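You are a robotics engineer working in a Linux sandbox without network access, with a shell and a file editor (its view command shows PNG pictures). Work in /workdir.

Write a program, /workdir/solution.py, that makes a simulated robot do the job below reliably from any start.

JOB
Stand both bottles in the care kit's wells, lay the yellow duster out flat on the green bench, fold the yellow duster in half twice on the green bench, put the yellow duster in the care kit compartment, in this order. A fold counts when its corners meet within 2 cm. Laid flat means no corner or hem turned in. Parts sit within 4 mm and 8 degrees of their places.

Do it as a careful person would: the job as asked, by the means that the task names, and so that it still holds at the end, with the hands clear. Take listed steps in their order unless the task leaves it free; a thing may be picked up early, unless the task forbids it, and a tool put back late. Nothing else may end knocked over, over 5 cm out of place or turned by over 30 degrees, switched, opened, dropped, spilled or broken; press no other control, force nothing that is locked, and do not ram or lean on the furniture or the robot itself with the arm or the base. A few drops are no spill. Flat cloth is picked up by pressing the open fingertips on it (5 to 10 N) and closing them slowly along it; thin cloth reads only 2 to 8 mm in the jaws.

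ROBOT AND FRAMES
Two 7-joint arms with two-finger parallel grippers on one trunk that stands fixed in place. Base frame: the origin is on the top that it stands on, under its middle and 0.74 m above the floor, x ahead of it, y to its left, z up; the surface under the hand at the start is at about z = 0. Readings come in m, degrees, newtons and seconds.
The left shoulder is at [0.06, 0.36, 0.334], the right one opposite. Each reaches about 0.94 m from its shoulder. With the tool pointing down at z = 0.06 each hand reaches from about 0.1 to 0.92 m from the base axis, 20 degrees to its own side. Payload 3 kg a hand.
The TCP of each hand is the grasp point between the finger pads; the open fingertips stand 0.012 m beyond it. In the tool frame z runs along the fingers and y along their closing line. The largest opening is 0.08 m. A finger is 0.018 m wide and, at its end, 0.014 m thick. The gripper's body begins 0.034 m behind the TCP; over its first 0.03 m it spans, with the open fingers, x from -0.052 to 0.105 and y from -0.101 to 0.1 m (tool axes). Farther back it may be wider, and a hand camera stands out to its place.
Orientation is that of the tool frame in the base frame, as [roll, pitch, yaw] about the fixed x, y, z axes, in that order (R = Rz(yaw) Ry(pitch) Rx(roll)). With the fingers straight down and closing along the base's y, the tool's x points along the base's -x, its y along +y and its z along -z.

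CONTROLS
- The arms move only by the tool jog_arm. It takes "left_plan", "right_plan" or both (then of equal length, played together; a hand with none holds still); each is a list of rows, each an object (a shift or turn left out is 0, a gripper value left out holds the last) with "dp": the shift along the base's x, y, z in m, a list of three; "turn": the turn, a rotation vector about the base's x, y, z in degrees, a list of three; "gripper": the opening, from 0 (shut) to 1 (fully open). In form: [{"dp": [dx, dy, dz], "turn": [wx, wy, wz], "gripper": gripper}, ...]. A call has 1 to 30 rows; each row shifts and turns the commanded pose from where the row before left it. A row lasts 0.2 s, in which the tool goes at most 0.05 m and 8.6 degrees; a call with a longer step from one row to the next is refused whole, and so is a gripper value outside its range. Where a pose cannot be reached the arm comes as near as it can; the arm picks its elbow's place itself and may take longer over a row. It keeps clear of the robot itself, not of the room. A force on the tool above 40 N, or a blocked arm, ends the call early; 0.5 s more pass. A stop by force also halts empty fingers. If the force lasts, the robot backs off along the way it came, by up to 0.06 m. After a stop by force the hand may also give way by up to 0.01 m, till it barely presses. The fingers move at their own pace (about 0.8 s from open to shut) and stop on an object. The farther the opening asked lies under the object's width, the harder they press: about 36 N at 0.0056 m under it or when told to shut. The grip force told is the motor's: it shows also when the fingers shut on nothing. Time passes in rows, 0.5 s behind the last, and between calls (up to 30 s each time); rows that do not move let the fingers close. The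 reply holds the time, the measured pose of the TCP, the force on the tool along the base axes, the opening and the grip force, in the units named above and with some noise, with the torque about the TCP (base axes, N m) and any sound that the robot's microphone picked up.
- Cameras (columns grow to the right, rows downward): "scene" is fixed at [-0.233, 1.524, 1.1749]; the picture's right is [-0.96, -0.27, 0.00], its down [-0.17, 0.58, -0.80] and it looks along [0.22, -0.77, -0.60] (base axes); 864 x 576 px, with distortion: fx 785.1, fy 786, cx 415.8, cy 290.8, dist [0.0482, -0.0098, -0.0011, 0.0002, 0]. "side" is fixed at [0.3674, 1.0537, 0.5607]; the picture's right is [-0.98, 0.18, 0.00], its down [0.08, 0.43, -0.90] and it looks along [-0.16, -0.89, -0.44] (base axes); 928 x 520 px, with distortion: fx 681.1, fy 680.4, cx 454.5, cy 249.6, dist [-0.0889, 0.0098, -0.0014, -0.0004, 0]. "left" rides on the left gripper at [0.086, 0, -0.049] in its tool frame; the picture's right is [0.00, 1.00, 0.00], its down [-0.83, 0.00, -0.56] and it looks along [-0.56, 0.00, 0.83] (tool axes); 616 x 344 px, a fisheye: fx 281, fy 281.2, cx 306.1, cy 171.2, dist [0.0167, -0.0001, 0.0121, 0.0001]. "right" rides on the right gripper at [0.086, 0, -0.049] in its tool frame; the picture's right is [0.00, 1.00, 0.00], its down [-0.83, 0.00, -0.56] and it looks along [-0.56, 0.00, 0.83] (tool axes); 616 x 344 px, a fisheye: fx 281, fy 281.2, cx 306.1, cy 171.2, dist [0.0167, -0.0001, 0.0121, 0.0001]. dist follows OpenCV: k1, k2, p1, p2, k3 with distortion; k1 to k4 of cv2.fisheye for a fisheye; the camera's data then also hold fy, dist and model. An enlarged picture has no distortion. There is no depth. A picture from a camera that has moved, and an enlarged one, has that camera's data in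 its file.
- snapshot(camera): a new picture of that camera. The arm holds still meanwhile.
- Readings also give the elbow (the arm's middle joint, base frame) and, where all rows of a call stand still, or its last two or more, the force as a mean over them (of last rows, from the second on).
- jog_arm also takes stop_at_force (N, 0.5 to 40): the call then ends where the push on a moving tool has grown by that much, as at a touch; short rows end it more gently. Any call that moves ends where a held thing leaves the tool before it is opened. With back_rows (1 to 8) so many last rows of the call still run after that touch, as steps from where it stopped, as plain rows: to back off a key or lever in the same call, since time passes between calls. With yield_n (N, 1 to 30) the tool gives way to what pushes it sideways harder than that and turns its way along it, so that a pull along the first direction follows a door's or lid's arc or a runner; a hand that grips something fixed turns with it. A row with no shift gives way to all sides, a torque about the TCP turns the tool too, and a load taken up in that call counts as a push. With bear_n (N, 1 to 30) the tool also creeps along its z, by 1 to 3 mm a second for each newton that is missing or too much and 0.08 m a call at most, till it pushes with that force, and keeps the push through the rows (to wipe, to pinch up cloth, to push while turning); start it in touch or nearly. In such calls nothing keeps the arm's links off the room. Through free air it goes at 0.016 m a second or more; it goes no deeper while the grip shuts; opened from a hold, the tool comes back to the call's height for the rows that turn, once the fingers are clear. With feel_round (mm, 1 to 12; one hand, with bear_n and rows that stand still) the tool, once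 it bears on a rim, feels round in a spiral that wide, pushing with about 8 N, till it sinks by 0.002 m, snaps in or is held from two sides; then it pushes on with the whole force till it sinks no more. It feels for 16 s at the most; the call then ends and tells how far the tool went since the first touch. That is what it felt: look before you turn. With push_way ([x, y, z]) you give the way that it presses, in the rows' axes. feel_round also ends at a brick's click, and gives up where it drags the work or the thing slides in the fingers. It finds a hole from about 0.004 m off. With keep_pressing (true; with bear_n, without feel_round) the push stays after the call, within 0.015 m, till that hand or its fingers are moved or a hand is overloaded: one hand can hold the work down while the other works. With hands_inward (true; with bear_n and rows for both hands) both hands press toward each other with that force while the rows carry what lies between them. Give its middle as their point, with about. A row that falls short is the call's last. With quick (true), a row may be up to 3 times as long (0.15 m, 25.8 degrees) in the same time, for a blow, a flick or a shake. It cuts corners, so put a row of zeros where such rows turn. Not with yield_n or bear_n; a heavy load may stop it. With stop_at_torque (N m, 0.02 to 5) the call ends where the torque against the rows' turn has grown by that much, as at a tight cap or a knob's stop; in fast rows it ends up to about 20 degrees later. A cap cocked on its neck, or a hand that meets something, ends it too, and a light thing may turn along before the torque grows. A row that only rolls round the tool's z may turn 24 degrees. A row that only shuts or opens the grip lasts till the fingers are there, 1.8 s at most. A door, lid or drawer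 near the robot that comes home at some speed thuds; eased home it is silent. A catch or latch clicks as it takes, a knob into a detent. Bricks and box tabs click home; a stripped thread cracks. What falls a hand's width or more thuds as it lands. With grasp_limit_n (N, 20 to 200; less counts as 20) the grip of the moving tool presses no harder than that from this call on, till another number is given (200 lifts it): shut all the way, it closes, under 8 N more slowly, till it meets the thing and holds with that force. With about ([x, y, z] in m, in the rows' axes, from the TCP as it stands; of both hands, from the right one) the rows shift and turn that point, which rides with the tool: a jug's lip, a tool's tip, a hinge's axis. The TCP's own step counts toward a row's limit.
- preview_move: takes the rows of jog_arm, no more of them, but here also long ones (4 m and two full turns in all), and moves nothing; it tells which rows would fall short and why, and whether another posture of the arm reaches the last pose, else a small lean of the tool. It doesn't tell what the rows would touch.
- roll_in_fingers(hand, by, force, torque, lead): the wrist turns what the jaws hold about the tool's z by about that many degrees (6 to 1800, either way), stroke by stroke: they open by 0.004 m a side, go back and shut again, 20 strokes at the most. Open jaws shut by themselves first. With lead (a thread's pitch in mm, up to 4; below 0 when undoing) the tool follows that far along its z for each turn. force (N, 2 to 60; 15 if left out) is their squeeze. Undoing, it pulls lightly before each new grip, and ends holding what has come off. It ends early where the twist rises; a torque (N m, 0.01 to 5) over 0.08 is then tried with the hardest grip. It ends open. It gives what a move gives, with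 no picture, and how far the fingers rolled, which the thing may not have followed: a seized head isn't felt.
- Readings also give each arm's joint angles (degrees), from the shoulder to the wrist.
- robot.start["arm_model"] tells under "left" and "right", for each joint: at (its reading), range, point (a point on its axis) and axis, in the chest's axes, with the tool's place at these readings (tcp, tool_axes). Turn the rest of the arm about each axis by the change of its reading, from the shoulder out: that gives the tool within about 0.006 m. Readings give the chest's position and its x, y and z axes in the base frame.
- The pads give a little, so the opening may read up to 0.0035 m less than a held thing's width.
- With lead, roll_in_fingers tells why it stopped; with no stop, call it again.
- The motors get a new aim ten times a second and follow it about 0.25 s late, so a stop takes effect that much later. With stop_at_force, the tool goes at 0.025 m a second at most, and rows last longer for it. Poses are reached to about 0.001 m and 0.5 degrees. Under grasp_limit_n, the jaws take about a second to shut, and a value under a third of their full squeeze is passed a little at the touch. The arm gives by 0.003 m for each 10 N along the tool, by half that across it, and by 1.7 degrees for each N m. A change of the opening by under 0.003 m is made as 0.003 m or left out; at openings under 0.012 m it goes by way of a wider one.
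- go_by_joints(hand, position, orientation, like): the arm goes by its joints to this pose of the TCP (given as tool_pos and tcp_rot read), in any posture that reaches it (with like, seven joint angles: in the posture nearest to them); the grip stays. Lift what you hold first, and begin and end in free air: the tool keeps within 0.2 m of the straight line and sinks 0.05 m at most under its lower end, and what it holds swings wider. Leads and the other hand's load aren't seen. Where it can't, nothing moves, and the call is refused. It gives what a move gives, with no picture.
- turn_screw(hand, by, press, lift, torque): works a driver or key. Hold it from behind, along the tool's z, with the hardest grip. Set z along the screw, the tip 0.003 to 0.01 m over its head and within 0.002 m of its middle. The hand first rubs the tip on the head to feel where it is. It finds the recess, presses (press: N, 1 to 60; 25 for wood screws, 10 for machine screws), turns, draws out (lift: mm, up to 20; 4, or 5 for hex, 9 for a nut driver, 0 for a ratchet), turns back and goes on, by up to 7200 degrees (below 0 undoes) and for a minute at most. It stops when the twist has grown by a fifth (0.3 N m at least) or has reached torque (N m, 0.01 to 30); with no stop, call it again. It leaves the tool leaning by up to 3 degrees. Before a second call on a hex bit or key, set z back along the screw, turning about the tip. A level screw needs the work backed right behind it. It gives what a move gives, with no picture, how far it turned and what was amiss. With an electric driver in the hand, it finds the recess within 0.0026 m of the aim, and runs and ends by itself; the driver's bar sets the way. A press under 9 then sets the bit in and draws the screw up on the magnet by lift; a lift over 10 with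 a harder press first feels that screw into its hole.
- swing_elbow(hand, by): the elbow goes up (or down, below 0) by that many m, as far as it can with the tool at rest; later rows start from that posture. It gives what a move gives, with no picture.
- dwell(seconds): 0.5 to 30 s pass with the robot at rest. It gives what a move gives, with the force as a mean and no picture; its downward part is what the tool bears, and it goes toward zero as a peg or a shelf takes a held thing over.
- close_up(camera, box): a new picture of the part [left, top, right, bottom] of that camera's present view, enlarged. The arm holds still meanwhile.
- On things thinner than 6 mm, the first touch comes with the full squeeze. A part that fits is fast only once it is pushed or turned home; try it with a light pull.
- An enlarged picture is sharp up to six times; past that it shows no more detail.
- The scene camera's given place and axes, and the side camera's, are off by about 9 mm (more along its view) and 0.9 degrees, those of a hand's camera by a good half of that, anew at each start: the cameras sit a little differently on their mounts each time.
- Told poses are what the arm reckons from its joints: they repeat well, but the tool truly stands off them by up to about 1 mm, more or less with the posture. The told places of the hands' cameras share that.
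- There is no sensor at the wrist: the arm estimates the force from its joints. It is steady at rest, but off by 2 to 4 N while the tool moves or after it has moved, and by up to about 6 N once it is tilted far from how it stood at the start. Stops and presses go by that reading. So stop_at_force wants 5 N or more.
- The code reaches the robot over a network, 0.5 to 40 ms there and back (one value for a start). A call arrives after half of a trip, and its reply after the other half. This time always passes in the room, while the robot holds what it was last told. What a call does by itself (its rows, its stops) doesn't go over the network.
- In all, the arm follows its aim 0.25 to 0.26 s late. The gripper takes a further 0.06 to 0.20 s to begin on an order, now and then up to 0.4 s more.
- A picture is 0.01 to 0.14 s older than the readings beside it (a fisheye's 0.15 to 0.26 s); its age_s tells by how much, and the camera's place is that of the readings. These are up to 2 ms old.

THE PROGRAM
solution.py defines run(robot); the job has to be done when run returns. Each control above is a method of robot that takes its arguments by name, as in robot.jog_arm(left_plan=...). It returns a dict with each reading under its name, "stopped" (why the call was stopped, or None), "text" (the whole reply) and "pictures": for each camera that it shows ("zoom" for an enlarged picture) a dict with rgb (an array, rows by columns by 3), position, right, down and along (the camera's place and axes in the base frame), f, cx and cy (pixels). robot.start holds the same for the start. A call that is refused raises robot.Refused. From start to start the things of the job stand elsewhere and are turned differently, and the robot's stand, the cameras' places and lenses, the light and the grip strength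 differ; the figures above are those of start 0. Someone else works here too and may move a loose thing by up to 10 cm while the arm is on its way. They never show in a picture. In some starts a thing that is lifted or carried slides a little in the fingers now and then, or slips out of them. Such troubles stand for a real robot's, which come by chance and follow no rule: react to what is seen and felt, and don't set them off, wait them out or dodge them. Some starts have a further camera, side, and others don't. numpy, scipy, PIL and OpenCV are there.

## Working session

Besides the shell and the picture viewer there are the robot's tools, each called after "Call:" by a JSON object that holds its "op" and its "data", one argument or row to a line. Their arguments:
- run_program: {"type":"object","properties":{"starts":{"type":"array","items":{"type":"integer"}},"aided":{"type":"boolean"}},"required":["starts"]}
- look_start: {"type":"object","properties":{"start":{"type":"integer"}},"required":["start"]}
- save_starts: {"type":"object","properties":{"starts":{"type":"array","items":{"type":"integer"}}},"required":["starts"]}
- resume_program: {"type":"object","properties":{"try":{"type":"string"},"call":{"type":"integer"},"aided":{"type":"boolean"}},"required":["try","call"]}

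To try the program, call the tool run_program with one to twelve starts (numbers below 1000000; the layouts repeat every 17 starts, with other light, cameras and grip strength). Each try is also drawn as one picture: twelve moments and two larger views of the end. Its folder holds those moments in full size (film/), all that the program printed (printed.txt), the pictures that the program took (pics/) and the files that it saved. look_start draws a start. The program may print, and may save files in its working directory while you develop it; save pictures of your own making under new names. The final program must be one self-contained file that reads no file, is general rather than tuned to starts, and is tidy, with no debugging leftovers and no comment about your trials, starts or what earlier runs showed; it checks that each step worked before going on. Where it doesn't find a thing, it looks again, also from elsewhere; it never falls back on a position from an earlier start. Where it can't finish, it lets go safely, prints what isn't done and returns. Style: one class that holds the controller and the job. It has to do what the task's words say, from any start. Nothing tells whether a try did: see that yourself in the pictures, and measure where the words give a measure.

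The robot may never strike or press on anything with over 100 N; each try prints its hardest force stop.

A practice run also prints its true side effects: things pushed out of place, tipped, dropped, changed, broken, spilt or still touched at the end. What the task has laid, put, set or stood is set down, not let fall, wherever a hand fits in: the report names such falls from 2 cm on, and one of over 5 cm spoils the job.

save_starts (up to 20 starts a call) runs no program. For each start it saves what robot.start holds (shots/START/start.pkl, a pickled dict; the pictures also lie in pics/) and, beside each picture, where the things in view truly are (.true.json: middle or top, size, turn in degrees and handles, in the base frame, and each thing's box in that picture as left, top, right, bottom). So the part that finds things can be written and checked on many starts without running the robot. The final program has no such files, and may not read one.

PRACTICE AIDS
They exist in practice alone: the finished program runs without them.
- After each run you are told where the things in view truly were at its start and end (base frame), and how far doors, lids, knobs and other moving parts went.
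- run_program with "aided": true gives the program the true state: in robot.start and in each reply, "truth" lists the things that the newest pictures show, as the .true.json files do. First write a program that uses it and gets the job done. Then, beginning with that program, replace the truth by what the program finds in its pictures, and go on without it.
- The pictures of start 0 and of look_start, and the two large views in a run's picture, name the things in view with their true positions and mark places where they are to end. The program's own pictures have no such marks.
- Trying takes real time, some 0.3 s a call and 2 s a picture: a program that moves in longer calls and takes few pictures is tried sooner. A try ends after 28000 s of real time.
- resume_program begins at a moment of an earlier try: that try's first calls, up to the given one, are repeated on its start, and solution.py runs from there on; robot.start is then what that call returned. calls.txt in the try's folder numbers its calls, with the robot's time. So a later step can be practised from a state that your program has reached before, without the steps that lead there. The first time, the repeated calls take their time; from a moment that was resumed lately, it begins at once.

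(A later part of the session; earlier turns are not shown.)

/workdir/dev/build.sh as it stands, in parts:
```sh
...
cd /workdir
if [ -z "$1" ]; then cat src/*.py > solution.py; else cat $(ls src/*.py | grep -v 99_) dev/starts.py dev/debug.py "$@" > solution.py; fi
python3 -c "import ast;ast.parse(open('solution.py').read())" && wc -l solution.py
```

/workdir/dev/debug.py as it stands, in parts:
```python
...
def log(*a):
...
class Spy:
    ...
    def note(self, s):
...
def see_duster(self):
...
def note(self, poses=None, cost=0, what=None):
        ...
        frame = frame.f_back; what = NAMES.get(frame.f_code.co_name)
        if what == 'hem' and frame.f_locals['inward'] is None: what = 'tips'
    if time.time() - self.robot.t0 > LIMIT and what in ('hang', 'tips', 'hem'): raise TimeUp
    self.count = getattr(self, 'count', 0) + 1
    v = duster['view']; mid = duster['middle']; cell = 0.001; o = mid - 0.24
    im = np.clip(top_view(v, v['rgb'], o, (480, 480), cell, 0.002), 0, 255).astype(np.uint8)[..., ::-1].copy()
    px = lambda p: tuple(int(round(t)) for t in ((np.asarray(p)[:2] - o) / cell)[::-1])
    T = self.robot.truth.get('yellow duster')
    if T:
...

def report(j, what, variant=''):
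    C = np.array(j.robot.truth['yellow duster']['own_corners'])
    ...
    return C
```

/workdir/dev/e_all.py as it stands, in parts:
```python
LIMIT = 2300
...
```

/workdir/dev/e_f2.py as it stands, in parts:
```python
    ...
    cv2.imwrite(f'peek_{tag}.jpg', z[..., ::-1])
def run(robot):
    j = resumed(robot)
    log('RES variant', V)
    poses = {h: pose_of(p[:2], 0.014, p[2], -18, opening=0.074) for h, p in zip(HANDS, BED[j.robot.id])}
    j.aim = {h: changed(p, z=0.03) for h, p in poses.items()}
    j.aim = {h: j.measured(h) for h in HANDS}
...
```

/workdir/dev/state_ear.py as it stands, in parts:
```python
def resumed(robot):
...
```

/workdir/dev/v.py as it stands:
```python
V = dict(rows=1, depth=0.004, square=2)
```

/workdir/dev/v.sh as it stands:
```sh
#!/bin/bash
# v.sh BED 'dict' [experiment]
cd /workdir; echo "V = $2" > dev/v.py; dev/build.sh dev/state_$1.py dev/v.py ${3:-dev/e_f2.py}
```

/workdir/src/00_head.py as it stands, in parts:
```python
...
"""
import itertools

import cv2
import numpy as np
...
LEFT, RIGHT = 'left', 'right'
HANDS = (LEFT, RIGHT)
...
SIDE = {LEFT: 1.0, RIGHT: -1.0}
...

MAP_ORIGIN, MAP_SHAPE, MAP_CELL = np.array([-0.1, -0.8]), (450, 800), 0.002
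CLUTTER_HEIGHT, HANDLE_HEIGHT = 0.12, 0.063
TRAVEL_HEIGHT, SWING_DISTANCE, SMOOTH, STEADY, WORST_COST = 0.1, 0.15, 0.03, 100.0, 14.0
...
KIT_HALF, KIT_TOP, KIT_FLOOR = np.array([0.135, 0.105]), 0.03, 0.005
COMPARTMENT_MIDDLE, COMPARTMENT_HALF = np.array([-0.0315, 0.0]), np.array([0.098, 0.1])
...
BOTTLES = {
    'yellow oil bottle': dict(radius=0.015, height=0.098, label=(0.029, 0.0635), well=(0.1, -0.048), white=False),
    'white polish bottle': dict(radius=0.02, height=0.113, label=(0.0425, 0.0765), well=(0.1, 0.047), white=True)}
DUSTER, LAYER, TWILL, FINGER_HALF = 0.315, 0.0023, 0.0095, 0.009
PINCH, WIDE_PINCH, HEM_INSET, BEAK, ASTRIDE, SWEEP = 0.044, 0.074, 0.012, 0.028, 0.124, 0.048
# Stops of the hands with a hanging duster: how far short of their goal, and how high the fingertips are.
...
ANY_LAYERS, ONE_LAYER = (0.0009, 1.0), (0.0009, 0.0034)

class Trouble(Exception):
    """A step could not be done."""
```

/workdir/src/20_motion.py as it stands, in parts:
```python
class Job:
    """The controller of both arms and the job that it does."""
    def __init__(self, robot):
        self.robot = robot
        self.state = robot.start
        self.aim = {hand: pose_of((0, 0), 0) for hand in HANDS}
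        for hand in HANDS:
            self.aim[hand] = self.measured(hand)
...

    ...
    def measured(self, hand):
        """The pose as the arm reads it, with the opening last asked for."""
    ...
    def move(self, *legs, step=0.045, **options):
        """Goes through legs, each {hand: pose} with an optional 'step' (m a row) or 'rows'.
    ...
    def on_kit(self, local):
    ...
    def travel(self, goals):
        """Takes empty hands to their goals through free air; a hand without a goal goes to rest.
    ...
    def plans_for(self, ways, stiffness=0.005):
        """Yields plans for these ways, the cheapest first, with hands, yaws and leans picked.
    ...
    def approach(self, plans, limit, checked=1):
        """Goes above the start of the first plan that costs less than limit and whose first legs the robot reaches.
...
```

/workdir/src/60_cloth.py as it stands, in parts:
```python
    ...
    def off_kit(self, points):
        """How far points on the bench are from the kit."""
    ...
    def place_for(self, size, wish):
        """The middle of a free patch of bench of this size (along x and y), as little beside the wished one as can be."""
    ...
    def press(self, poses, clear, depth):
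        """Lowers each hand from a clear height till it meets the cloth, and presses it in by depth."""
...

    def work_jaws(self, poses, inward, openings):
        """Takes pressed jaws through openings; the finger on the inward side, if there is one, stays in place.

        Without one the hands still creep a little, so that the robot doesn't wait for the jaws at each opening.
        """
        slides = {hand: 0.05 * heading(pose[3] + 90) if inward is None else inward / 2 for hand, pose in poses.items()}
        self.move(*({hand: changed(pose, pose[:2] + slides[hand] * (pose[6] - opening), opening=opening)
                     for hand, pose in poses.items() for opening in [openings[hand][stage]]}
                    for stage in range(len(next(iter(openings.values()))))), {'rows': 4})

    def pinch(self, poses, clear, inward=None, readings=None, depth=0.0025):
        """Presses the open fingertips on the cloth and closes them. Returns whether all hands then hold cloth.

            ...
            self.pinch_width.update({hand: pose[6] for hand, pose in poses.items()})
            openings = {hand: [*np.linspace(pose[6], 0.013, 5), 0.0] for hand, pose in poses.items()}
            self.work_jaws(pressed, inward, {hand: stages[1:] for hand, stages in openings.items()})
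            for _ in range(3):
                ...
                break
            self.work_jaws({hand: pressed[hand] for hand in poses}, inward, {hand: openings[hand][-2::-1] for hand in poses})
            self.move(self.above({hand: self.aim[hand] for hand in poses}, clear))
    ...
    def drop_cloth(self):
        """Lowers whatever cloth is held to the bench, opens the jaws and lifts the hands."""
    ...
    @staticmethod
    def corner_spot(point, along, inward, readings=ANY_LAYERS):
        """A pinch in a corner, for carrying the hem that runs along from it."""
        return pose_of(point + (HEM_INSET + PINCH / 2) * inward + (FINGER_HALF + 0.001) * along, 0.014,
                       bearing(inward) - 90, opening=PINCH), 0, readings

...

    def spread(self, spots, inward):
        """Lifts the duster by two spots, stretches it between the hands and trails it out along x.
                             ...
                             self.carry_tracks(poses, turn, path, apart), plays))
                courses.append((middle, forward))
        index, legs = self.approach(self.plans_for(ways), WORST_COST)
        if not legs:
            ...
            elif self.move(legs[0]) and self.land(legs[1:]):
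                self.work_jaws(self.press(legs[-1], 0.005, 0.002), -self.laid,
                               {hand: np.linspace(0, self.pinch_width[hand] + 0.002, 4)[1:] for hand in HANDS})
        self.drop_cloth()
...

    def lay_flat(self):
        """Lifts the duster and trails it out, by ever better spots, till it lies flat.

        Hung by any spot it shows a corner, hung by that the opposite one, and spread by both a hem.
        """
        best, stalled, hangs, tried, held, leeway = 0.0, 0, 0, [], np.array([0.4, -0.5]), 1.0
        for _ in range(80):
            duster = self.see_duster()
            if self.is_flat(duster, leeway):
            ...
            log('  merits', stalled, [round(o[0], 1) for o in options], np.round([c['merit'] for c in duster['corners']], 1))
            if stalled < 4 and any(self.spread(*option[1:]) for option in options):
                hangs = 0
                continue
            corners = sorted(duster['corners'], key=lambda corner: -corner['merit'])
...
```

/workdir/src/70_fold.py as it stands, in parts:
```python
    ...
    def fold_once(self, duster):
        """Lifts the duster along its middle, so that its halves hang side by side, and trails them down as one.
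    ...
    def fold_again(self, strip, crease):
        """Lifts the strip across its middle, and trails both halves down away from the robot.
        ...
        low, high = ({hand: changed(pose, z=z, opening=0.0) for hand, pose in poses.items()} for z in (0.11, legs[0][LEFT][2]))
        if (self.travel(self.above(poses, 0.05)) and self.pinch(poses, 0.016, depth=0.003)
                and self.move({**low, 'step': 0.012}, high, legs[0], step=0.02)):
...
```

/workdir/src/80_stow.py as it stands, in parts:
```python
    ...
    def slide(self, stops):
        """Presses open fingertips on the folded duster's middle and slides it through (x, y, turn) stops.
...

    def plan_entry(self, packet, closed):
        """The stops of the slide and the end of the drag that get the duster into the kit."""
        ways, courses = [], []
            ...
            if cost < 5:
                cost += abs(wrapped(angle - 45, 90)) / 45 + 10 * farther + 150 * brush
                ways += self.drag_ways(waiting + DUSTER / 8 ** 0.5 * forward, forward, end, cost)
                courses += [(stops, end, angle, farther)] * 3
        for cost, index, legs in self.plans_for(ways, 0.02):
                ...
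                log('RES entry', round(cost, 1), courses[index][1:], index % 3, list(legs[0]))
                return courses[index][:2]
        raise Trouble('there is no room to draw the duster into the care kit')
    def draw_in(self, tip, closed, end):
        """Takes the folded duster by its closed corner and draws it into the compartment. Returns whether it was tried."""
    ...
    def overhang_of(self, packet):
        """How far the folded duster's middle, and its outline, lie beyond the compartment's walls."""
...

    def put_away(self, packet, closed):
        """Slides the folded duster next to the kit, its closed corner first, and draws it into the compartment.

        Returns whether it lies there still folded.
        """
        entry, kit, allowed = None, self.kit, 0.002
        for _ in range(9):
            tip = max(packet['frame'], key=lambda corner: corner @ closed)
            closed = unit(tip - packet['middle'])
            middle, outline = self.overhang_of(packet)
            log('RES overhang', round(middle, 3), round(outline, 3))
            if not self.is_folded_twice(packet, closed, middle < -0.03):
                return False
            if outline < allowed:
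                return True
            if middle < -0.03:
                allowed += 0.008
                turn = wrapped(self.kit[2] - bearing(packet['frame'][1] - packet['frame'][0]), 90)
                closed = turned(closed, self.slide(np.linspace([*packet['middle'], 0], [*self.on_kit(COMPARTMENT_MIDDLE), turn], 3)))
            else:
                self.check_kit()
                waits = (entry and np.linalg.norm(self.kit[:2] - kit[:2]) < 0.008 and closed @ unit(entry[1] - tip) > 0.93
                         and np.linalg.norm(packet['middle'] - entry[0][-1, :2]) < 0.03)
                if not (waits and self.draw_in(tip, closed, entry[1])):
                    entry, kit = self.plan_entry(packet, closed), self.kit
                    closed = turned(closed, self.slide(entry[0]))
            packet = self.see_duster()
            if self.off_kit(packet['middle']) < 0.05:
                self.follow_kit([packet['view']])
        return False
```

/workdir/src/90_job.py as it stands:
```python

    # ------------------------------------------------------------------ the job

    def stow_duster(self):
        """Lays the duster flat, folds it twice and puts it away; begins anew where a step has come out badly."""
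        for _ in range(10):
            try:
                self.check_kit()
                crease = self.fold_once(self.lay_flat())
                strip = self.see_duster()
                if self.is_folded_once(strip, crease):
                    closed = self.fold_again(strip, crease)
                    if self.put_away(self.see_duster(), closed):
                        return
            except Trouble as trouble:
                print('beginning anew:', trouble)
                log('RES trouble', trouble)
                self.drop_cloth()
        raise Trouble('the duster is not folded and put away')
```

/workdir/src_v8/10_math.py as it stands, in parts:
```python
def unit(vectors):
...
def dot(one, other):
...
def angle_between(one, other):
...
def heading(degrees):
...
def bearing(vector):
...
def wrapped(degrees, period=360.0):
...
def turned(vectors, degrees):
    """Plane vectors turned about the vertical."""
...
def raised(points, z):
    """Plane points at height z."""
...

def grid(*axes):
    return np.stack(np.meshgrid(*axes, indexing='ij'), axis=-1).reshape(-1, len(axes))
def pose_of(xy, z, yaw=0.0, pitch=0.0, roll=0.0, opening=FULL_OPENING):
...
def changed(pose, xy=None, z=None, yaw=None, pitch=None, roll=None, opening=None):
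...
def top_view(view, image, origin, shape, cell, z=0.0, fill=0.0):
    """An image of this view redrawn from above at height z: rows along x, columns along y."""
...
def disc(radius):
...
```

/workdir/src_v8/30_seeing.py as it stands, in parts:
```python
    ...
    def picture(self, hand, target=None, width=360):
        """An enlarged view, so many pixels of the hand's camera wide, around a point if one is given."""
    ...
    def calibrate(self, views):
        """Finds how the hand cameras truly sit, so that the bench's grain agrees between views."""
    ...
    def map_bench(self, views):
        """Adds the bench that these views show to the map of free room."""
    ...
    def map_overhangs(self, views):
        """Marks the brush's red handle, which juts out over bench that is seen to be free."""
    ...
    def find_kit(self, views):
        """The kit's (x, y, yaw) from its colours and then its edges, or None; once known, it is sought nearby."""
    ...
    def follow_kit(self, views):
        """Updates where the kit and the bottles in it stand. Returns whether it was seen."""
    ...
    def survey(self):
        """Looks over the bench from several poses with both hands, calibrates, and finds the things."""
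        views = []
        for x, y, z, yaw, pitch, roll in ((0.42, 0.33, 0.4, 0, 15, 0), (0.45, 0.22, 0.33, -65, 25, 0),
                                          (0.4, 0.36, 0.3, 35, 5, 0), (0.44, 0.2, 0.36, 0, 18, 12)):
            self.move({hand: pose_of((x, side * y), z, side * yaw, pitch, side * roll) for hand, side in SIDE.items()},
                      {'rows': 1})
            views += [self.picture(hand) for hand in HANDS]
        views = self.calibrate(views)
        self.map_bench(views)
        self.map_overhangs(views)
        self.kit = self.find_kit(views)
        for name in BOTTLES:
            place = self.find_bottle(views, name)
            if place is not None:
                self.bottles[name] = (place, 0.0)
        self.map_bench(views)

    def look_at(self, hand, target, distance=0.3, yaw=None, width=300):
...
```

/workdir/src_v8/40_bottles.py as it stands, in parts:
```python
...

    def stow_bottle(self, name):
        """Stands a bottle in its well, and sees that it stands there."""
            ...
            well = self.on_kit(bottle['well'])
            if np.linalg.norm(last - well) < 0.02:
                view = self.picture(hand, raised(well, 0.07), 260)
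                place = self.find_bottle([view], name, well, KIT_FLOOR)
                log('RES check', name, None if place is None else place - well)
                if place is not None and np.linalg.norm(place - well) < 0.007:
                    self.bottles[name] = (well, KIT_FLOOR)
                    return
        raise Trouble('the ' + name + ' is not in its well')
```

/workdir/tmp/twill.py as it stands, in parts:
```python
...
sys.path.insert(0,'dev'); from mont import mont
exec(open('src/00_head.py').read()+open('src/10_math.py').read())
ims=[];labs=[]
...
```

```bash
cd /workdir; cp -r src src_v9; python3 - <<'E'
import re
def sub(path, old, new, count=1):
    s = open(path).read()
    assert s.count(old) >= 1, (path, old[:60])
    open(path, 'w').write(s.replace(old, new, count))

# ---- pinch
sub('src/60_cloth.py', '''    def work_jaws(self, poses, inward, openings):
        """Takes pressed jaws through openings; the finger on the inward side, if there is one, stays in place.

        Without one the hands still creep a little, so that the robot doesn't wait for the jaws at each opening.
        """
        slides = {hand: 0.05 * heading(pose[3] + 90) if inward is None else inward / 2 for hand, pose in poses.items()}
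        self.move(*({hand: changed(pose, pose[:2] + slides[hand] * (pose[6] - opening), opening=opening)
                     for hand, pose in poses.items() for opening in [openings[hand][stage]]}
                    for stage in range(len(next(iter(openings.values()))))), {'rows': 4})

    def pinch(self, poses, clear, inward=None, readings=None, depth=0.0025):''', '''    def work_jaws(self, poses, openings, still=(0, 0)):
        """Takes pressed jaws through {hand: openings}; a finger on the side that still points to stays in place."""
        self.move(*({hand: changed(pose, pose[:2] + np.multiply(still, pose[6] - opening) / 2, opening=opening)
                     for (hand, pose), opening in zip(poses.items(), stage)}
                    for stage in zip(*map(openings.get, poses))), {'rows': 1})

    def pinch(self, poses, clear, readings=None, depth=0.0025):''')
sub('src/60_cloth.py', '''[*np.linspace(pose[6], 0.013, 5), 0.0]''', '''[*np.linspace(pose[6], 0.013, 3), 0.0]''')
sub('src/60_cloth.py', '''self.work_jaws(pressed, inward, {hand: stages[1:] for hand, stages in openings.items()})''', '''self.work_jaws(pressed, {hand: stages[1:] for hand, stages in openings.items()})''')
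sub('src/60_cloth.py', '''self.work_jaws({hand: pressed[hand] for hand in poses}, inward, {hand: openings[hand][-2::-1] for hand in poses})''', '''self.work_jaws({hand: pressed[hand] for hand in poses}, {hand: openings[hand][-2::-1] for hand in poses})''')
sub('src/60_cloth.py', '''                self.work_jaws(self.press(legs[-1], 0.005, 0.002), -self.laid,
                               {hand: np.linspace(0, self.pinch_width[hand] + 0.002, 4)[1:] for hand in HANDS})''', '''                openings = {hand: np.linspace(0, self.pinch_width[hand] + 0.002, 4)[1:] for hand in HANDS}
                self.work_jaws(self.press(legs[-1], 0.005, 0.002), openings, -self.laid)''')
sub('src/60_cloth.py', '''    def corner_spot(point, along, inward, readings=ANY_LAYERS):
        """A pinch in a corner, for carrying the hem that runs along from it."""
        return pose_of(point + (HEM_INSET + PINCH / 2) * inward + (FINGER_HALF + 0.001) * along, 0.014,
                       bearing(inward) - 90, opening=PINCH), 0, readings''', '''    def corner_spot(point, along, inward, readings=ANY_LAYERS, width=PINCH):
        """A pinch in a corner, for carrying the hem that runs along from it."""
        return pose_of(point + (HEM_INSET + width / 2) * inward + (FINGER_HALF + 0.001) * along, 0.014,
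                       bearing(inward) - 90, opening=width), 0, readings''')
sub('src/60_cloth.py', '''    def lay_flat(self):
        """Lifts the duster and trails it out, by ever better spots, till it lies flat.

        Hung by any spot it shows a corner, hung by that the opposite one, and spread by both a hem.
        """
        best, stalled, hangs, tried, held, leeway = 0.0, 0, 0, [], np.array([0.4, -0.5]), 1.0
        for _ in range(80):
            duster = self.see_duster()''', '''    def draw_home(self, duster):
        """Slides a spread duster by its leading edge to where both arms reach it well. Returns whether it lay far off."""
        shift = self.place_for((DUSTER, DUSTER), (0.39, 0.03)) - duster['middle']
        if duster['area'] < 0.73 or np.linalg.norm(shift) < 0.04:
            return False
        lead = duster['middle'] + 0.12 * unit(shift)
        self.slide(np.linspace([*lead, 0], [*(lead + 1.2 * shift), 0], 3))
        return True

    def lay_flat(self):
        """Lifts the duster and trails it out, by ever better spots, till it lies flat.

        Hung by any spot it shows a corner, hung by that the opposite one, and spread by both a hem.
        """
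        best, stalled, hangs, tried, held, leeway = 0.0, 0, 0, [], np.array([0.4, -0.5]), 1.0
        while self.time_left() > 0:
            duster = self.see_duster()''')
sub('src/60_cloth.py', '''            if stalled < 4 and any(self.spread(*option[1:]) for option in options):
                hangs = 0
                continue''', '''            if stalled < 4 and (any(self.spread(*option[1:]) for option in options) or self.draw_home(duster)):
                hangs = 0
                continue''')
sub('src/70_fold.py', 'self.pinch(poses, 0.016, depth=0.003)', 'self.pinch(poses, 0.016, depth=0.004)')

open('src/70_fold.py', 'a').write('''
    def corner_tips(self, duster, toward):
        """The tips that the layers of the folded duster show, from close by, at its corner in this direction."""
        corner = max(duster['frame'], key=lambda point: point @ toward)
        point, count, cell = corner + 0.015 * unit(duster['middle'] - corner), 400, 0.0003
        distance = 0.2 if self.off_kit(point) > 0.05 else 0.24
        view = self.look_at(LEFT if point[1] > 0 else RIGHT, raised(point, 0.005), distance, None, 200)
        self.note_close(view, point, duster)
        origin = point - count * cell / 2
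        mask = (top_view(view, view['yellow'], origin, (count, count), cell, 0.003) > 0.5).astype(np.uint8)
        outlines = cv2.findContours(cv2.morphologyEx(mask, cv2.MORPH_OPEN, disc(1)), cv2.RETR_EXTERNAL, cv2.CHAIN_APPROX_NONE)[0]
        if not outlines:
            return np.zeros((0, 2))
        points = origin + cell * cv2.approxPolyDP(max(outlines, key=len), 2.2, True)[:, 0, ::-1]
        before, after = points - np.roll(points, 1, axis=0), np.roll(points, -1, axis=0) - points
        convex = (dot(before[:, ::-1] * [-1, 1], after) > 0) & (angle_between(unit(before), unit(after)) > 40)
        return points[convex & (np.linalg.norm(points - point, axis=1) < 0.05)]

    def is_folded_once(self, strip, crease):
        """Whether the duster is a neat strip, with the corners at both ends well within what a fold allows."""
        log('RES strip', strip['size'], round(strip['fill'], 3))
        along = unit(max(strip['frame'][1:3] - strip['frame'][:2], key=np.linalg.norm))
        return (np.abs(strip['size'] - [0.162, 0.321]).max() < 0.009 and strip['fill'] > 0.935
                and all(span_of(self.corner_tips(strip, way * along - crease)) < 0.7 * FOLD_GAP for way in (1, -1)))

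    @staticmethod
    def is_packet(duster):
        """Whether the duster has roughly the shape that two folds give it."""
        return 0.135 < duster['size'][0] and duster['size'][1] < 0.195 and duster['fill'] > 0.78

    def is_folded_twice(self, packet, closed):
        """Whether all four corners meet, with some allowance for each that hides under the others."""
        log('RES packet', packet['size'], round(packet['fill'], 3), round(packet['area'], 3))
        if np.abs(packet['size'] - 0.165).max() > 0.011 or packet['fill'] < 0.91:
            return False
        tips = self.corner_tips(packet, -closed)
        log('RES tips', len(tips), round(span_of(tips) * 1000, 1))
        return len(tips) > 0 and span_of(tips) + 0.003 * max(4 - len(tips), 0) < FOLD_GAP

    def unfold(self, duster, toward):
        """Spreads a badly folded duster by the top layer alone, along a hem from its open corner in this direction."""
        if duster['fill'] < 0.8 or duster['size'][0] < 0.13:
            return
        quad = np.roll(duster['quad'], -np.argmax(duster['quad'] @ toward), axis=0)
        for end, beside in sorted([quad[[1, 3]], quad[[3, 1]]], key=lambda ends: -np.linalg.norm(ends[0] - quad[0])):
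            along, inward = unit(end - quad[0]), unit(beside - quad[0])
            spots = [self.corner_spot(point + 0.008 * (way * along + inward), way * along, inward, ONE_LAYER, NARROW_PINCH)
                     for point, way in ((quad[0], 1), (end, -1))]
            if self.spread(spots, inward):
                return
''')
sub('src/10_math.py', '''def grid(*axes):''', '''def span_of(points):
    """The greatest distance between two of these points."""
    return np.linalg.norm(points[:, None] - points, axis=2).max(initial=0)


def grid(*axes):''')
sub('src/00_head.py', '''PINCH, WIDE_PINCH, HEM_INSET, BEAK, ASTRIDE, SWEEP = 0.044, 0.074, 0.012, 0.028, 0.124, 0.048''', '''NARROW_PINCH, PINCH, WIDE_PINCH = 0.03, 0.044, 0.074
HEM_INSET, BEAK, ASTRIDE, SWEEP, FOLD_GAP = 0.012, 0.028, 0.124, 0.048, 0.02''')
sub('src/00_head.py', '''import itertools
''', '''import itertools
import time
''')
sub('src/00_head.py', '''

class Trouble''', '''
# Seconds of real time for the whole job, and for one round of spreading, folding and putting away.
PATIENCE, ROUND_TIME = 26000, 1500


class Trouble''')
sub('src/20_motion.py', '''        self.state = robot.start
''', '''        self.state = robot.start
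        self.began = time.monotonic()
''')

# ---- put away
sub('src/80_stow.py', '''    def plan_entry(self, packet, closed):
        """The stops of the slide and the end of the drag that get the duster into the kit."""''', '''    def plan_entry(self, packet, closed, barred):
        """The stops of the slide, the end of the drag and the side of the kit by which the duster gets into it.

        Sides near the barred ones are shunned.
        """''')
sub('src/80_stow.py', '''                cost += abs(wrapped(angle - 45, 90)) / 45 + 10 * farther + 150 * brush
''', '''                cost += (abs(wrapped(angle - 45, 90)) / 45 + 10 * farther + 150 * brush
                         + sum(max(40 - abs(angle - side), 0) for side in barred))
''')
sub('src/80_stow.py', '''courses += [(stops, end, angle, farther)] * 3''', '''courses += [(stops, end, angle)] * 3''')
sub('src/80_stow.py', '''                return courses[index][:2]''', '''                return courses[index]''')
s = open('src/80_stow.py').read()
s = s[:s.index('    def put_away')] + '''    def put_away(self, packet, closed):
        """Slides the folded duster next to the kit, its closed corner first, and draws it into the compartment.

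        Returns how far apart its corners are seen to lie there, or None if it has not got there in shape.
        """
        stops, end, side, kit, barred, allowed = None, None, None, self.kit, [], 0.002
        for _ in range(12):
            tip = max(packet['frame'], key=lambda corner: corner @ closed)
            closed = unit(tip - packet['middle'])
            middle, outline = self.overhang_of(packet)
            log('RES overhang', round(middle, 3), round(outline, 3), packet['size'], round(packet['fill'], 3))
            self.note(what='IN' if middle < -0.03 else 'WAY')
            if not self.is_packet(packet):
                return None
            if outline < allowed:
                return span_of(self.corner_tips(packet, -closed))
            if middle < -0.03:
                allowed += 0.008
                turn = wrapped(self.kit[2] - bearing(packet['frame'][1] - packet['frame'][0]), 90)
                stops = np.linspace([*packet['middle'], 0], [*self.on_kit(COMPARTMENT_MIDDLE), turn], 3)
                closed = turned(closed, self.slide(stops))
            else:
                self.check_kit()
                waits = (end is not None and np.linalg.norm(self.kit[:2] - kit[:2]) < 0.008
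                         and closed @ unit(end - tip) > 0.93 and np.linalg.norm(packet['middle'] - stops[-1, :2]) < 0.03)
                if not (waits and self.draw_in(tip, closed, end)):
                    barred += [side] if waits else []
                    (stops, end, side), kit = self.plan_entry(packet, closed, barred), self.kit
                    closed = turned(closed, self.slide(stops))
            packet = self.see_duster()
            if self.off_kit(packet['middle']) < 0.05:
                self.follow_kit([packet['view']])
        return None
'''
open('src/80_stow.py', 'w').write(s)

open('src/90_job.py', 'w').write('''
    # ------------------------------------------------------------------ the job

    def time_left(self):
        return PATIENCE - (time.monotonic() - self.began)

    def fold_and_put_away(self):
        """One round with the duster. Returns how far apart its corners lie in the compartment, or None.

        A fold that has come out badly is opened again, unless there is no time for another round.
        """
        self.check_kit()
        crease = self.fold_once(self.lay_flat())
        strip = self.see_duster()
        self.note(what='F1')
        if not self.is_folded_once(strip, crease) and (self.time_left() > ROUND_TIME or strip['size'][0] < 0.13):
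            return self.unfold(strip, turned(-crease, 45))
        closed = self.fold_again(strip, crease)
        packet = self.see_duster()
        self.note(what='F2')
        if not self.is_folded_twice(packet, closed) and self.time_left() > ROUND_TIME:
            return self.unfold(packet, -closed)
        return self.put_away(packet, closed)

    def stow_duster(self):
        """Lays the duster flat, folds it twice and puts it away; begins anew where a step has come out badly."""
        mishaps = 0
        while self.time_left() > 0 and mishaps < 12:
            try:
                gap = self.fold_and_put_away()
                log('RES gap', gap)
            except (Trouble, self.robot.Refused) as trouble:
                print('beginning anew:', trouble)
                log('RES trouble', trouble)
                self.drop_cloth()
                mishaps, gap = mishaps + 1, None
            if gap is not None and gap < FOLD_GAP + 0.002:
                return
            if gap is not None and self.time_left() < ROUND_TIME:
                raise Trouble('the duster is put away, but its corners lie %.0f mm apart' % (1000 * gap))
        raise Trouble('the duster is not folded and put away')

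    def work(self):
        """Does the job, or as much of it as can be done in order, and takes the hands away."""
        steps = [(self.survey, (), 'find the things')]
        steps += [(self.stow_bottle, (name,), 'stand the %s in its well' % name) for name in BOTTLES]
        steps += [(self.stow_duster, (), 'lay the duster flat, fold it twice and put it in the compartment'),
                  (self.check_bottles, (), 'see that the bottles still stand in their wells')]
        try:
            while steps:
                steps[0][0](*steps[0][1])
                steps.pop(0)
        except (Trouble, self.robot.Refused) as trouble:
            print('stopped:', trouble)
            print('not done:', '; '.join(step[2] for step in steps))
        self.drop_cloth()
        self.travel({})
''')
open('src/99_run.py', 'w').write('''

def run(robot):
    Job(robot).work()
''')
E
cat dev/mkstate.py | head -30; grep -n "def resumed" -A14 dev/state_212.py | cut -c1-160
```

```text
# mkstate.py runs/013_start13/n09.pkl -> dev/state.py
import sys,pickle,zlib,base64,numpy as np
f=sys.argv[1]; d=pickle.load(open(f,'rb')); sid=int(f.split('start')[1].split('/')[0])
st=pickle.load(open(f'/workdir/shots/{sid}/start.pkl','rb'))
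cams={h:{k:(v if k!='rgb' else v.shape) for k,v in st['pictures'][h].items()} for h in ('left','right')}
S=dict(kit=d['kit'],bottles=d['bottles'],walls=d['walls'],free=np.packbits(d['room']>0),err=d['err'],bench=d['bench'],aim=d['aim'],cams=cams,id=sid,truth=d['truth'])
b=base64.b64encode(zlib.compress(pickle.dumps(S))).decode()
open('/workdir/dev/state.py','w').write(f'''
def resumed(robot):
    import zlib, base64
    S = pickle.loads(zlib.decompress(base64.b64decode("{b}")))
    spy = Spy(robot); spy.id = S['id']
    spy.start = dict(robot.start, pictures={{h: dict(c, rgb=np.zeros(c['rgb'], np.uint8)) for h, c in S['cams'].items()}})
    spy.start['arm_model'] = {st['arm_model']!r}
    j = Job(spy)
    j.kit, j.bottles, j.walls, j.camera_error, j.bench_colour, j.aim = S['kit'], S['bottles'], S['walls'], S['err'], S['bench'], S['aim']
    j.free = np.unpackbits(S['free'])[:450 * 800].reshape(450, 800)
    j.free = cv2.morphologyEx(j.free, cv2.MORPH_CLOSE, disc(14))
    j.room = cv2.distanceTransform(j.free.astype(np.uint8), cv2.DIST_L2, 5) * MAP_CELL
    j.duster_place = np.mean(S['truth']['own_corners'], axis=0)[:2]
    return j
''')
print('call',d['call'],len(b))
2:def resumed(robot):
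3-    import zlib, base64
4-    S = pickle.loads(zlib.decompress(base64.b64decode("eJzt3X9sE9cdAHA758RB/DAw1gbW4qzraEoHK/01xta9jGx4xSO0mVZVW9fgJBfOwbFT/yAERs/8CBDtqjJxdL/Y2mloHayCScAKtIo
5-    spy = Spy(robot); spy.id = S['id']
6-    spy.start = dict(robot.start, pictures={h: dict(c, rgb=np.zeros(c['rgb'], np.uint8)) for h, c in S['cams'].items()})
7-    spy.start['arm_model'] = {'left': {'at': [26.14, 4.59, 4.94, 110.27, -0.41, 65.2, 31.25], 'range': [[-164.0, 164.0], [-99.0, 99.0], [-164.0, 164.0], [6.0,
8-    j = Job(spy)
9-    j.kit, j.bottles, j.walls, j.camera_error, j.bench_colour, j.aim = S['kit'], S['bottles'], S['walls'], S['err'], S['bench'], S['aim']
10-    j.free = np.unpackbits(S['free'])[:450 * 800].reshape(450, 800)
11-    j.free = cv2.morphologyEx(j.free, cv2.MORPH_CLOSE, disc(14))
12-    j.room = cv2.distanceTransform(j.free.astype(np.uint8), cv2.DIST_L2, 5) * MAP_CELL
13-    j.duster_place = np.mean(S['truth']['own_corners'], axis=0)[:2]
14-    return j
```

```bash
cd /workdir; python3 - <<'E'
def sub(path, old, new, count=1):
    s = open(path).read()
    assert s.count(old) >= 1, (path, old[:60])
    open(path, 'w').write(s.replace(old, new, count))
sub('src/30_seeing.py', '''        views = []
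        for x, y, z, yaw, pitch, roll in ((0.42, 0.33, 0.4, 0, 15, 0), (0.45, 0.22, 0.33, -65, 25, 0),
                                          (0.4, 0.36, 0.3, 35, 5, 0), (0.44, 0.2, 0.36, 0, 18, 12)):
            self.move({hand: pose_of((x, side * y), z, side * yaw, pitch, side * roll) for hand, side in SIDE.items()},
                      {'rows': 1})
            views += [self.picture(hand) for hand in HANDS]
        views = self.calibrate(views)
        self.map_bench(views)
        self.map_overhangs(views)
        self.kit = self.find_kit(views)
        for name in BOTTLES:''', '''        views = []
        for shift in ((0, 0, 0), (-0.04, 0.06, 0.03)):
            for *place, yaw, pitch, roll in SURVEY:
                x, y, z = np.add(place, shift)
                self.move({hand: pose_of((x, side * y), z, side * yaw, pitch, side * roll) for hand, side in SIDE.items()},
                          {'rows': 1})
                views += [self.picture(hand) for hand in HANDS]
            views = self.calibrate(views)
            self.map_bench(views)
            self.map_overhangs(views)
            self.kit = self.find_kit(views)
            if self.kit is not None:
                break
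        else:
            raise Trouble('the care kit is not to be seen')
        for name in BOTTLES:''')
sub('src/00_head.py', '''
MAP_ORIGIN, MAP_SHAPE''', '''
# The left hand's poses for the first look over the bench; the right hand mirrors them.
SURVEY = ((0.42, 0.33, 0.4, 0, 15, 0), (0.45, 0.22, 0.33, -65, 25, 0), (0.4, 0.36, 0.3, 35, 5, 0), (0.44, 0.2, 0.36, 0, 18, 12))
MAP_ORIGIN, MAP_SHAPE''')
sub('src/40_bottles.py', '''    def stow_bottle(self, name):''', '''    def stands_in_well(self, name, view):
        """Whether a view shows the bottle standing in its well; it is then known to be there."""
        well = self.on_kit(BOTTLES[name]['well'])
        place = self.find_bottle([view], name, well, KIT_FLOOR)
        log('RES check', name, None if place is None else place - well)
        if place is None or np.linalg.norm(place - well) > 0.007:
            return False
        self.bottles[name] = (well, KIT_FLOOR)
        return True

    def stow_bottle(self, name):''')
sub('src/40_bottles.py', '''            if np.linalg.norm(last - well) < 0.02:
                view = self.picture(hand, raised(well, 0.07), 260)
                place = self.find_bottle([view], name, well, KIT_FLOOR)
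                log('RES check', name, None if place is None else place - well)
                if place is not None and np.linalg.norm(place - well) < 0.007:
                    self.bottles[name] = (well, KIT_FLOOR)
                    return
        raise Trouble('the ' + name + ' is not in its well')
''', '''            if np.linalg.norm(last - well) < 0.02 and self.stands_in_well(name, self.picture(hand, raised(well, 0.07), 260)):
                return
        raise Trouble('the ' + name + ' is not in its well')

    def check_bottles(self):
        """Sees that both bottles stand in their wells, from several sides if need be."""
        doubted = list(BOTTLES)
        for yaw in (None, 50, -50, 0):
            view = self.look_at(RIGHT, raised(self.on_kit((0.08, 0)), 0.06), 0.3, yaw, 300)
            self.follow_kit([view])
            doubted = [name for name in doubted if not self.stands_in_well(name, view)]
            if not doubted:
                return
        raise Trouble('the ' + ' and the '.join(doubted) + ' cannot be seen standing in the care kit')
''')
s = open('dev/debug.py').read()
s = s.replace("    if time.time() - self.robot.t0 > LIMIT and what in ('hang', 'tips', 'hem'): raise TimeUp\n", "")
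s = s.replace("        if what == 'hem' and frame.f_locals['inward'] is None: what = 'tips'\n", "        if what == 'hem' and frame.f_locals['inward'] is None: what = 'tips'\n        if what == 'hem' and frame.f_back.f_code.co_name == 'unfold': what = 'unfold'\n")
s = s.replace("    self.count = getattr(self, 'count', 0) + 1\n", """    self.count = getattr(self, 'count', 0) + 1
    if what in ('F1', 'F2', 'WAY', 'IN') and 'yellow duster' in self.robot.truth:
        C = np.array(self.robot.truth['yellow duster']['own_corners']); D = np.linalg.norm(C[:, None] - C, axis=2) * 1000
        log('RES RESULT', what, np.round([D[0, 1], D[2, 3], D[1, 2], D[3, 0], D[0, 2], D[1, 3]]))
""")
s = s[:s.index('def report')] + '''def note_close(self, v, point, duster, tag='a'):
    self.closes = getattr(self, 'closes', 0) + 1
    keep = {k: v[k] for k in v if k not in ('red', 'blue', 'light', 'bench', 'yellow', 'smooth', 'shading')}
    kind = 'F1' if duster['size'][1] > 0.25 else 'F2'
    pickle.dump(dict(view=keep, truth=self.robot.truth.get('yellow duster'), point=point, frame=duster['frame'], bench=self.bench_colour), open(f'c{self.count:02d}_{kind}{tag}{self.closes}.pkl', 'wb'))
Job.note_close = note_close
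'''
open('dev/debug.py', 'w').write(s)
open('dev/e_all.py', 'w').write('''
PATIENCE, ROUND_TIME = 4200, 0
def run(robot):
    j = Job(Spy(robot))
    j.work()
''')
open('dev/e_bed.py', 'w').write('''
def run(robot):
    j = resumed(robot)
    j.aim = {h: j.measured(h) for h in HANDS}
    j.aim = {h: changed(p, opening=0.074) for h, p in j.aim.items()}
    strip = j.see_duster(); j.note(what='F1')
    crease = np.array([0, 1.0]) if np.mean(j.robot.truth['yellow duster']['own_corners'], axis=0)[1] < strip['middle'][1] else np.array([0, -1.0])
    if V.get('f1'): log('RES f1', j.is_folded_once(strip, crease))
    if V.get('strip'):
        j.unfold(strip, turned(-crease, 45))
    else:
        closed = j.fold_again(strip, crease)
        packet = j.see_duster(); j.note(what='F2')
        log('RES f2', j.is_folded_twice(packet, closed))
        if V.get('put'):
            log('RES put', j.put_away(packet, closed)); j.check_bottles()
            return
        j.unfold(packet, -closed)
    j.see_duster(); j.note(what='after')
''')
E
dev/v.sh 212 "dict(f1=1)" dev/e_bed.py
```

```text
2040 solution.py
```

Call:
{"op": "resume_program", "data": {
  "try": "076_start212",
  "call": 186,
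  "aided": true
}}

```text
start 212: the program ran to its end; ended at 435 s after 37 calls; force stops 0; side effects: none; picture: runs/088_start212/film.png
truly, at the start (base frame, m): wooden care kit middle [0.303, -0.425, 0.015], turned 30.0 degrees; white polish bottle middle [0.646, -0.447, 0.057], turned -132.0 degrees; yellow oil bottle middle [0.576, -0.248, 0.049], turned 68.0 degrees; yellow duster middle [0.407, 0.247, 0.021], its own corners [[0.348, 0.268, 0.004], [0.374, 0.178, 0.001], [0.377, 0.252, 0.054], [0.409, 0.375, 0.013]], 18% lying open; green bench top [0.338, -0.09, 0.0], turned 90.0 degrees; care kit compartment top [0.275, -0.441, 0.005], turned 30.0 degrees; hand brush middle [0.67, -0.11, 0.039], turned -86.0 degrees; small enamel tin middle [0.675, 0.3, 0.036], turned -120.0 degrees
truly, at the end (base frame, m): wooden care kit middle [0.303, -0.425, 0.015], turned 30.0 degrees; white polish bottle middle [0.367, -0.335, 0.062], turned 18.0 degrees; yellow oil bottle middle [0.413, -0.418, 0.054], turned 68.0 degrees; yellow duster middle [0.419, -0.019, 0.005], its own corners [[0.349, -0.106, 0.001], [0.356, -0.099, 0.001], [0.37, -0.104, 0.001], [0.369, -0.106, 0.006]], 26% lying open; green bench top [0.338, -0.09, 0.0], turned 90.0 degrees; care kit compartment top [0.275, -0.441, 0.005], turned 30.0 degrees; hand brush middle [0.67, -0.11, 0.039], turned -86.0 degrees
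```

```bash
cd /workdir; grep -vE "truth|swing" runs/088_start212/log.txt | cut -c1-250 | tail -50
```

```text
RES RESULT F1 [316. 308.   5.   9. 316. 308.]
RES note 1 F1 0 0.515 0.51 call 5 rt 13
RES strip [0.163 0.323] 0.971
  #6 go_by_joints rt=17 t=353.1
  #7 go_by_joints rt=20 t=355.7
  #8 close_up rt=21 t=None
  #9 go_by_joints rt=25 t=358.9
  #10 close_up rt=27 t=None
RES f1 True
RES landing 0.1 [1. 0.] [0.45 0.  ]
RES note 2 fold2 0 0.515 0.51 call 10 rt 29
  #11 go_by_joints rt=34 t=364.3
  #12 go_by_joints rt=37 t=368.0
  #13 jog_arm rt=40 t=370.6 | l2 [0.4066, 0.0909, 0.0638] F=[1.1, -1.4, -2.2] o=0.0736 g=0.0 | r2 [0.4049, -0.0327, 0.0632] F=[1.3, -0.3, 1.0] o=0.074 g=0.0
  #14 jog_arm rt=41 t=371.3 | l1 [0.4069, 0.0908, 0.0294] F=[0.9, -0.5, -1.5] o=0.0736 g=0.0 | r1 [0.4053, -0.0326, 0.0302] F=[1.5, -0.3, -0.1] o=0.074 g=0.0
  #15 jog_arm rt=48 t=373.4 | l7 [0.407, 0.0908, 0.0163] F=[2.8, -1.4, -0.2] o=0.0736 g=0.1
  !! stopped in row 7 (left hand): the force on the tool changed by as much as was asked; the commanded pose now lies on the row's line, as far along as the tool got [] q=[-2.1, 31.2, 34.6, 150.3, 13.7, -5.2, -77.3] [38.2, 25.9, 9.9, 138.3, 70.9, 8.4
  #16 jog_arm rt=57 t=375.6 | r7 [0.4057, -0.0329, 0.0176] F=[1.5, 1.0, 0.8] o=0.074 g=0.1
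  !! stopped in row 7 (right hand): the force on the tool changed by as much as was asked; the commanded pose now lies on the row's line, as far along as the tool got [] q=[-2.2, 31.2, 34.6, 150.3, 13.7, -5.2, -77.3] [26.5, 29.5, 21.2, 138.2, 65.3, 2
touch {'left': np.float64(0.0029), 'right': np.float64(0.004)}
  #17 jog_arm rt=61 t=376.4 | l1 [0.4068, 0.0906, 0.016] F=[-0.6, 1.2, 18.2] o=0.074 g=0.2 | r1 [0.4053, -0.0328, 0.0171] F=[2.6, 2.2, 3.8] o=0.074 g=0.2
  #18 jog_arm rt=92 t=383.9 | l4 [0.4071, 0.0909, 0.0161] F=[1.6, -3.1, 5.0] o=0.0048 g=6.5 | r4 [0.4055, -0.0323, 0.017] F=[1.0, 1.5, 11.4] o=0.0068 g=13.5
  #19 jog_arm rt=98 t=385.2 | l4 [0.407, 0.0906, 0.0161] F=[2.2, -1.4, 2.6] o=0.0048 g=6.4
  #20 jog_arm rt=104 t=386.5 | l4 [0.4061, 0.0912, 0.0162] F=[1.2, -1.9, -1.6] o=0.0048 g=6.3
  #21 jog_arm rt=113 t=387.8 | l4 [0.4061, 0.0907, 0.0185] F=[1.4, -1.4, -1.5] o=0.0048 g=6.1
RES pinch 0 {'left': (0.0048, 6.1, array([  0.406,   0.091, -90.579, -18.   ,   0.074])), 'right': (0.0064, 13.2, array([  0.405,  -0.033,  89.421, -18.   ,   0.074]))}
  #22 jog_arm rt=142 t=393.0 | l23 [0.2444, 0.0626, 0.1905] F=[1.4, -2.1, -1.7] o=0.0048 g=5.9 | r23 [0.2439, -0.0613, 0.19] F=[3.0, 2.1, -0.2] o=0.004 g=34.5
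  #23 jog_arm rt=169 t=400.1 | l9 [0.4249, 0.0623, 0.033] F=[0.9, -2.6, -2.4] o=0.0048 g=6.0 | r9 [0.4237, -0.0616, 0.0321] F=[0.6, 2.5, 1.0] o=0.004 g=35.2
  #24 jog_arm rt=173 t=401.2 | l3 [0.4495, 0.0622, 0.0251] F=[0.6, -1.7, -2.3] o=0.0048 g=6.3 | r3 [0.4486, -0.0616, 0.0267] F=[-1.7, 3.2, 4.5] o=0.0044 g=35.4
  #25 jog_arm rt=180 t=403.3 | l8 [0.4971, 0.0625, 0.0272] F=[0.2, -1.6, -2.7] o=0.024 g=0.1 | r8 [0.4964, -0.0618, 0.0269] F=[-0.3, 1.2, -0.1] o=0.0236 g=0.0
  #26 jog_arm rt=182 t=405.0 | l2 [0.498, 0.0621, 0.0996] F=[1.1, -1.9, -2.4] o=0.024 g=0.0 | r2 [0.4972, -0.0616, 0.099] F=[-0.1, 1.1, -0.9] o=0.0236 g=0.0
  #27 jog_arm rt=184 t=405.8 | l1 [0.4979, 0.0903, 0.0998] F=[0.5, -1.8, -1.9] o=0.024 g=0.2 | r1 [0.4975, -0.0892, 0.0991] F=[1.2, 2.4, 0.0] o=0.0236 g=0.0
  #28 go_by_joints rt=187 t=408.9
  #29 go_by_joints rt=190 t=412.9
  #30 jog_arm rt=191 t=414.2 | l1 [0.4496, -0.0003, 0.3778] F=[1.4, -1.4, -2.1] o=0.0796 g=0.1 | r1 [0.5001, -0.3701, 0.2999] F=[1.0, 1.2, 0.0] o=0.0796 g=0.1
  #31 close_up rt=192 t=None
RES RESULT F2 [10.  5. 15. 21. 21. 16.]
RES note 3 F2 0 0.257 0.26 call 31 rt 193
RES packet [0.163 0.164] 0.948 0.257
  #32 go_by_joints rt=195 t=417.9
  #33 go_by_joints rt=197 t=419.6
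  #34 close_up rt=198 t=None
RES tips 2 21.3
RES f2 False
  option 17.2 7 {'right': array([ 0.363, -0.071,  0.014,  7.429, 10.   ,  0.   ,  0.03 ]), 'left': array([ 0.486, -0.052,  0.014,  7.429, 45.   ,  0.   ,  0.03 ])}
  option 16.0 6 {'right': array([  0.382,  -0.086,   0.014,  99.032, -20.   ,   0.   ,   0.03 ]), 'left': array([  0.366,   0.036,   0.014, -80.968,  10.   ,   0.   ,   0.03 ])}
  #35 go_by_joints rt=216 t=432.5
  #36 go_by_joints rt=218 t=435.1
  #37 close_up rt=220 t=None
RES note 4 after 0 0.256 0.26 call 37 rt 220
```

```bash
cd /workdir; python3 - <<'E'
def sub(path, old, new, count=1):
    s = open(path).read()
    assert s.count(old) >= 1, (path, old[:60])
    open(path, 'w').write(s.replace(old, new, count))
sub('src/60_cloth.py', "def spread(self, spots, inward):", "def spread(self, spots, inward, limit=WORST_COST):")
sub('src/60_cloth.py', """                courses.append((middle, forward))
        index, legs = self.approach(self.plans_for(ways), WORST_COST)""", """                courses.append((middle, forward))
        index, legs = self.approach(self.plans_for(ways), limit)""")
sub('src/70_fold.py', "if self.spread(spots, inward):", "if self.spread(spots, inward, 2 * WORST_COST):")
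E
dev/v.sh 212 "dict()" dev/e_bed.py
```

```text
2040 solution.py
```

Call:
{"op": "resume_program", "data": {
  "try": "076_start212",
  "call": 186,
  "aided": true
}}

```text
start 212: the program ran to its end; ended at 454 s after 52 calls; force stops 0; side effects: none; picture: runs/089_start212/film.png
truly, at the start (base frame, m): wooden care kit middle [0.303, -0.425, 0.015], turned 30.0 degrees; white polish bottle middle [0.646, -0.447, 0.057], turned -132.0 degrees; yellow oil bottle middle [0.576, -0.248, 0.049], turned 68.0 degrees; yellow duster middle [0.407, 0.247, 0.021], its own corners [[0.348, 0.268, 0.004], [0.374, 0.178, 0.001], [0.377, 0.252, 0.054], [0.409, 0.375, 0.013]], 18% lying open; green bench top [0.338, -0.09, 0.0], turned 90.0 degrees; care kit compartment top [0.275, -0.441, 0.005], turned 30.0 degrees; hand brush middle [0.67, -0.11, 0.039], turned -86.0 degrees; small enamel tin middle [0.675, 0.3, 0.036], turned -120.0 degrees
truly, at the end (base frame, m): wooden care kit middle [0.303, -0.425, 0.015], turned 30.0 degrees; white polish bottle middle [0.367, -0.335, 0.062], turned 18.0 degrees; yellow oil bottle middle [0.413, -0.418, 0.054], turned 68.0 degrees; yellow duster middle [0.385, 0.08, 0.009], its own corners [[0.213, 0.023, 0.001], [0.255, 0.174, 0.004], [0.443, 0.076, 0.009], [0.481, -0.049, 0.001]], 59% lying open; green bench top [0.338, -0.09, 0.0], turned 90.0 degrees; care kit compartment top [0.275, -0.441, 0.005], turned 30.0 degrees; hand brush middle [0.67, -0.11, 0.039], turned -86.0 degrees
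```

```bash
cd /workdir; grep -E "RES|option|!!" runs/089_start212/log.txt | cut -c1-250 | tail -30; python3 dev/mont.py 4 480 'runs/089_start212/n*.jpg'
```

```text
RES RESULT F1 [316. 308.   5.   9. 316. 308.]
RES note 1 F1 0 0.515 0.51 call 5 rt 12
RES landing 0.1 [1. 0.] [0.45 0.  ]
RES note 2 fold2 0 0.515 0.51 call 5 rt 14
  !! stopped in row 1 (left hand): the arm was blocked (arm near the other arm); the commanded pose is now the measured one [] q=[-10.4, 22.2, 44.3, 153.0, 19.0, 1.6, -79.3] [39.8, 19.8, 8.0, 141.9, 63.1, 10.5, -103.7]
  !! stopped in row 14 (left hand): the force on the tool changed by as much as was asked; the commanded pose now lies on the row's line, as far along as the tool got [] q=[-3.0, 31.5, 35.7, 150.1, 16.5, -5.1, -80.1] [39.8, 19.8, 8.0, 141.9, 63.1, 10
  !! stopped in row 14 (right hand): the force on the tool changed by as much as was asked; the commanded pose now lies on the row's line, as far along as the tool got [] q=[-3.0, 31.5, 35.8, 150.3, 16.5, -5.2, -80.0] [16.0, 31.4, 29.8, 141.1, 47.9, 
RES pinch 0 {'left': (0.0036, 35.2, array([  0.406,   0.092, -90.763, -18.   ,   0.074])), 'right': (0.0052, 34.7, array([  0.405,  -0.032,  89.237, -18.   ,   0.074]))}
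RES RESULT F2 [ 9.  9. 10. 18. 14. 18.]
RES note 3 F2 0 0.266 0.27 call 23 rt 141
RES packet [0.165 0.168] 0.951 0.266
RES tips 2 16.8
RES f2 False
  option 16.4 6 {'right': array([ 0.35 , -0.066,  0.014,  3.817, 10.   ,  0.   ,  0.03 ]), 'left': array([ 0.479, -0.053,  0.014,  3.817, 45.   ,  0.   ,  0.03 ])}
RES note 4 unfold 16.4 0.266 0.27 call 31 rt 164
  !! stopped in row 5 (right hand): the force on the tool changed by as much as was asked; the commanded pose now lies on the row's line, as far along as the tool got [] q=[34.3, 54.1, 2.3, 83.0, 25.5, 80.9, 27.2] [43.9, 22.3, 1.6, 145.6, 17.7, 20.5,
  !! stopped in row 5 (left hand): the force on the tool changed by as much as was asked; the commanded pose now lies on the row's line, as far along as the tool got [] q=[34.2, 55.2, 2.3, 82.3, 25.5, 80.6, 27.1] [43.9, 22.3, 1.6, 145.7, 17.6, 20.6, 
RES pinch 0 {'right': (0.0028, 4.8, array([ 0.35 , -0.066,  3.817, 10.   ,  0.03 ])), 'left': (0.0028, 5.0, array([ 0.479, -0.053,  3.817, 45.   ,  0.03 ]))}
  !! stopped in row 4 (right hand): the force on the tool changed by as much as was asked; the commanded pose now lies on the row's line, as far along as the tool got [] q=[28.3, -35.9, -4.7, 153.9, 32.1, 67.0, 73.5] [27.4, -34.7, 32.3, 151.9, 30.0, 
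RES stretch 0.13 0.137 [1.1, -0.8, -3.2] [1.2, 0.1, 0.3]
  !! stopped in row 4 (left hand): the force on the tool changed by as much as was asked; the commanded pose now lies on the row's line, as far along as the tool got [] q=[34.0, 37.1, -11.0, 120.3, 71.4, 55.7, 28.3] [15.2, 31.2, 21.4, 130.0, -29.3, 3
  !! stopped in row 4 (right hand): the force on the tool changed by as much as was asked; the commanded pose now lies on the row's line, as far along as the tool got [] q=[34.0, 37.0, -11.0, 120.3, 71.4, 55.7, 28.4] [15.2, 31.4, 21.3, 129.8, -29.3, 
RES note 5 after 0 0.589 0.59 call 52 rt 283
```

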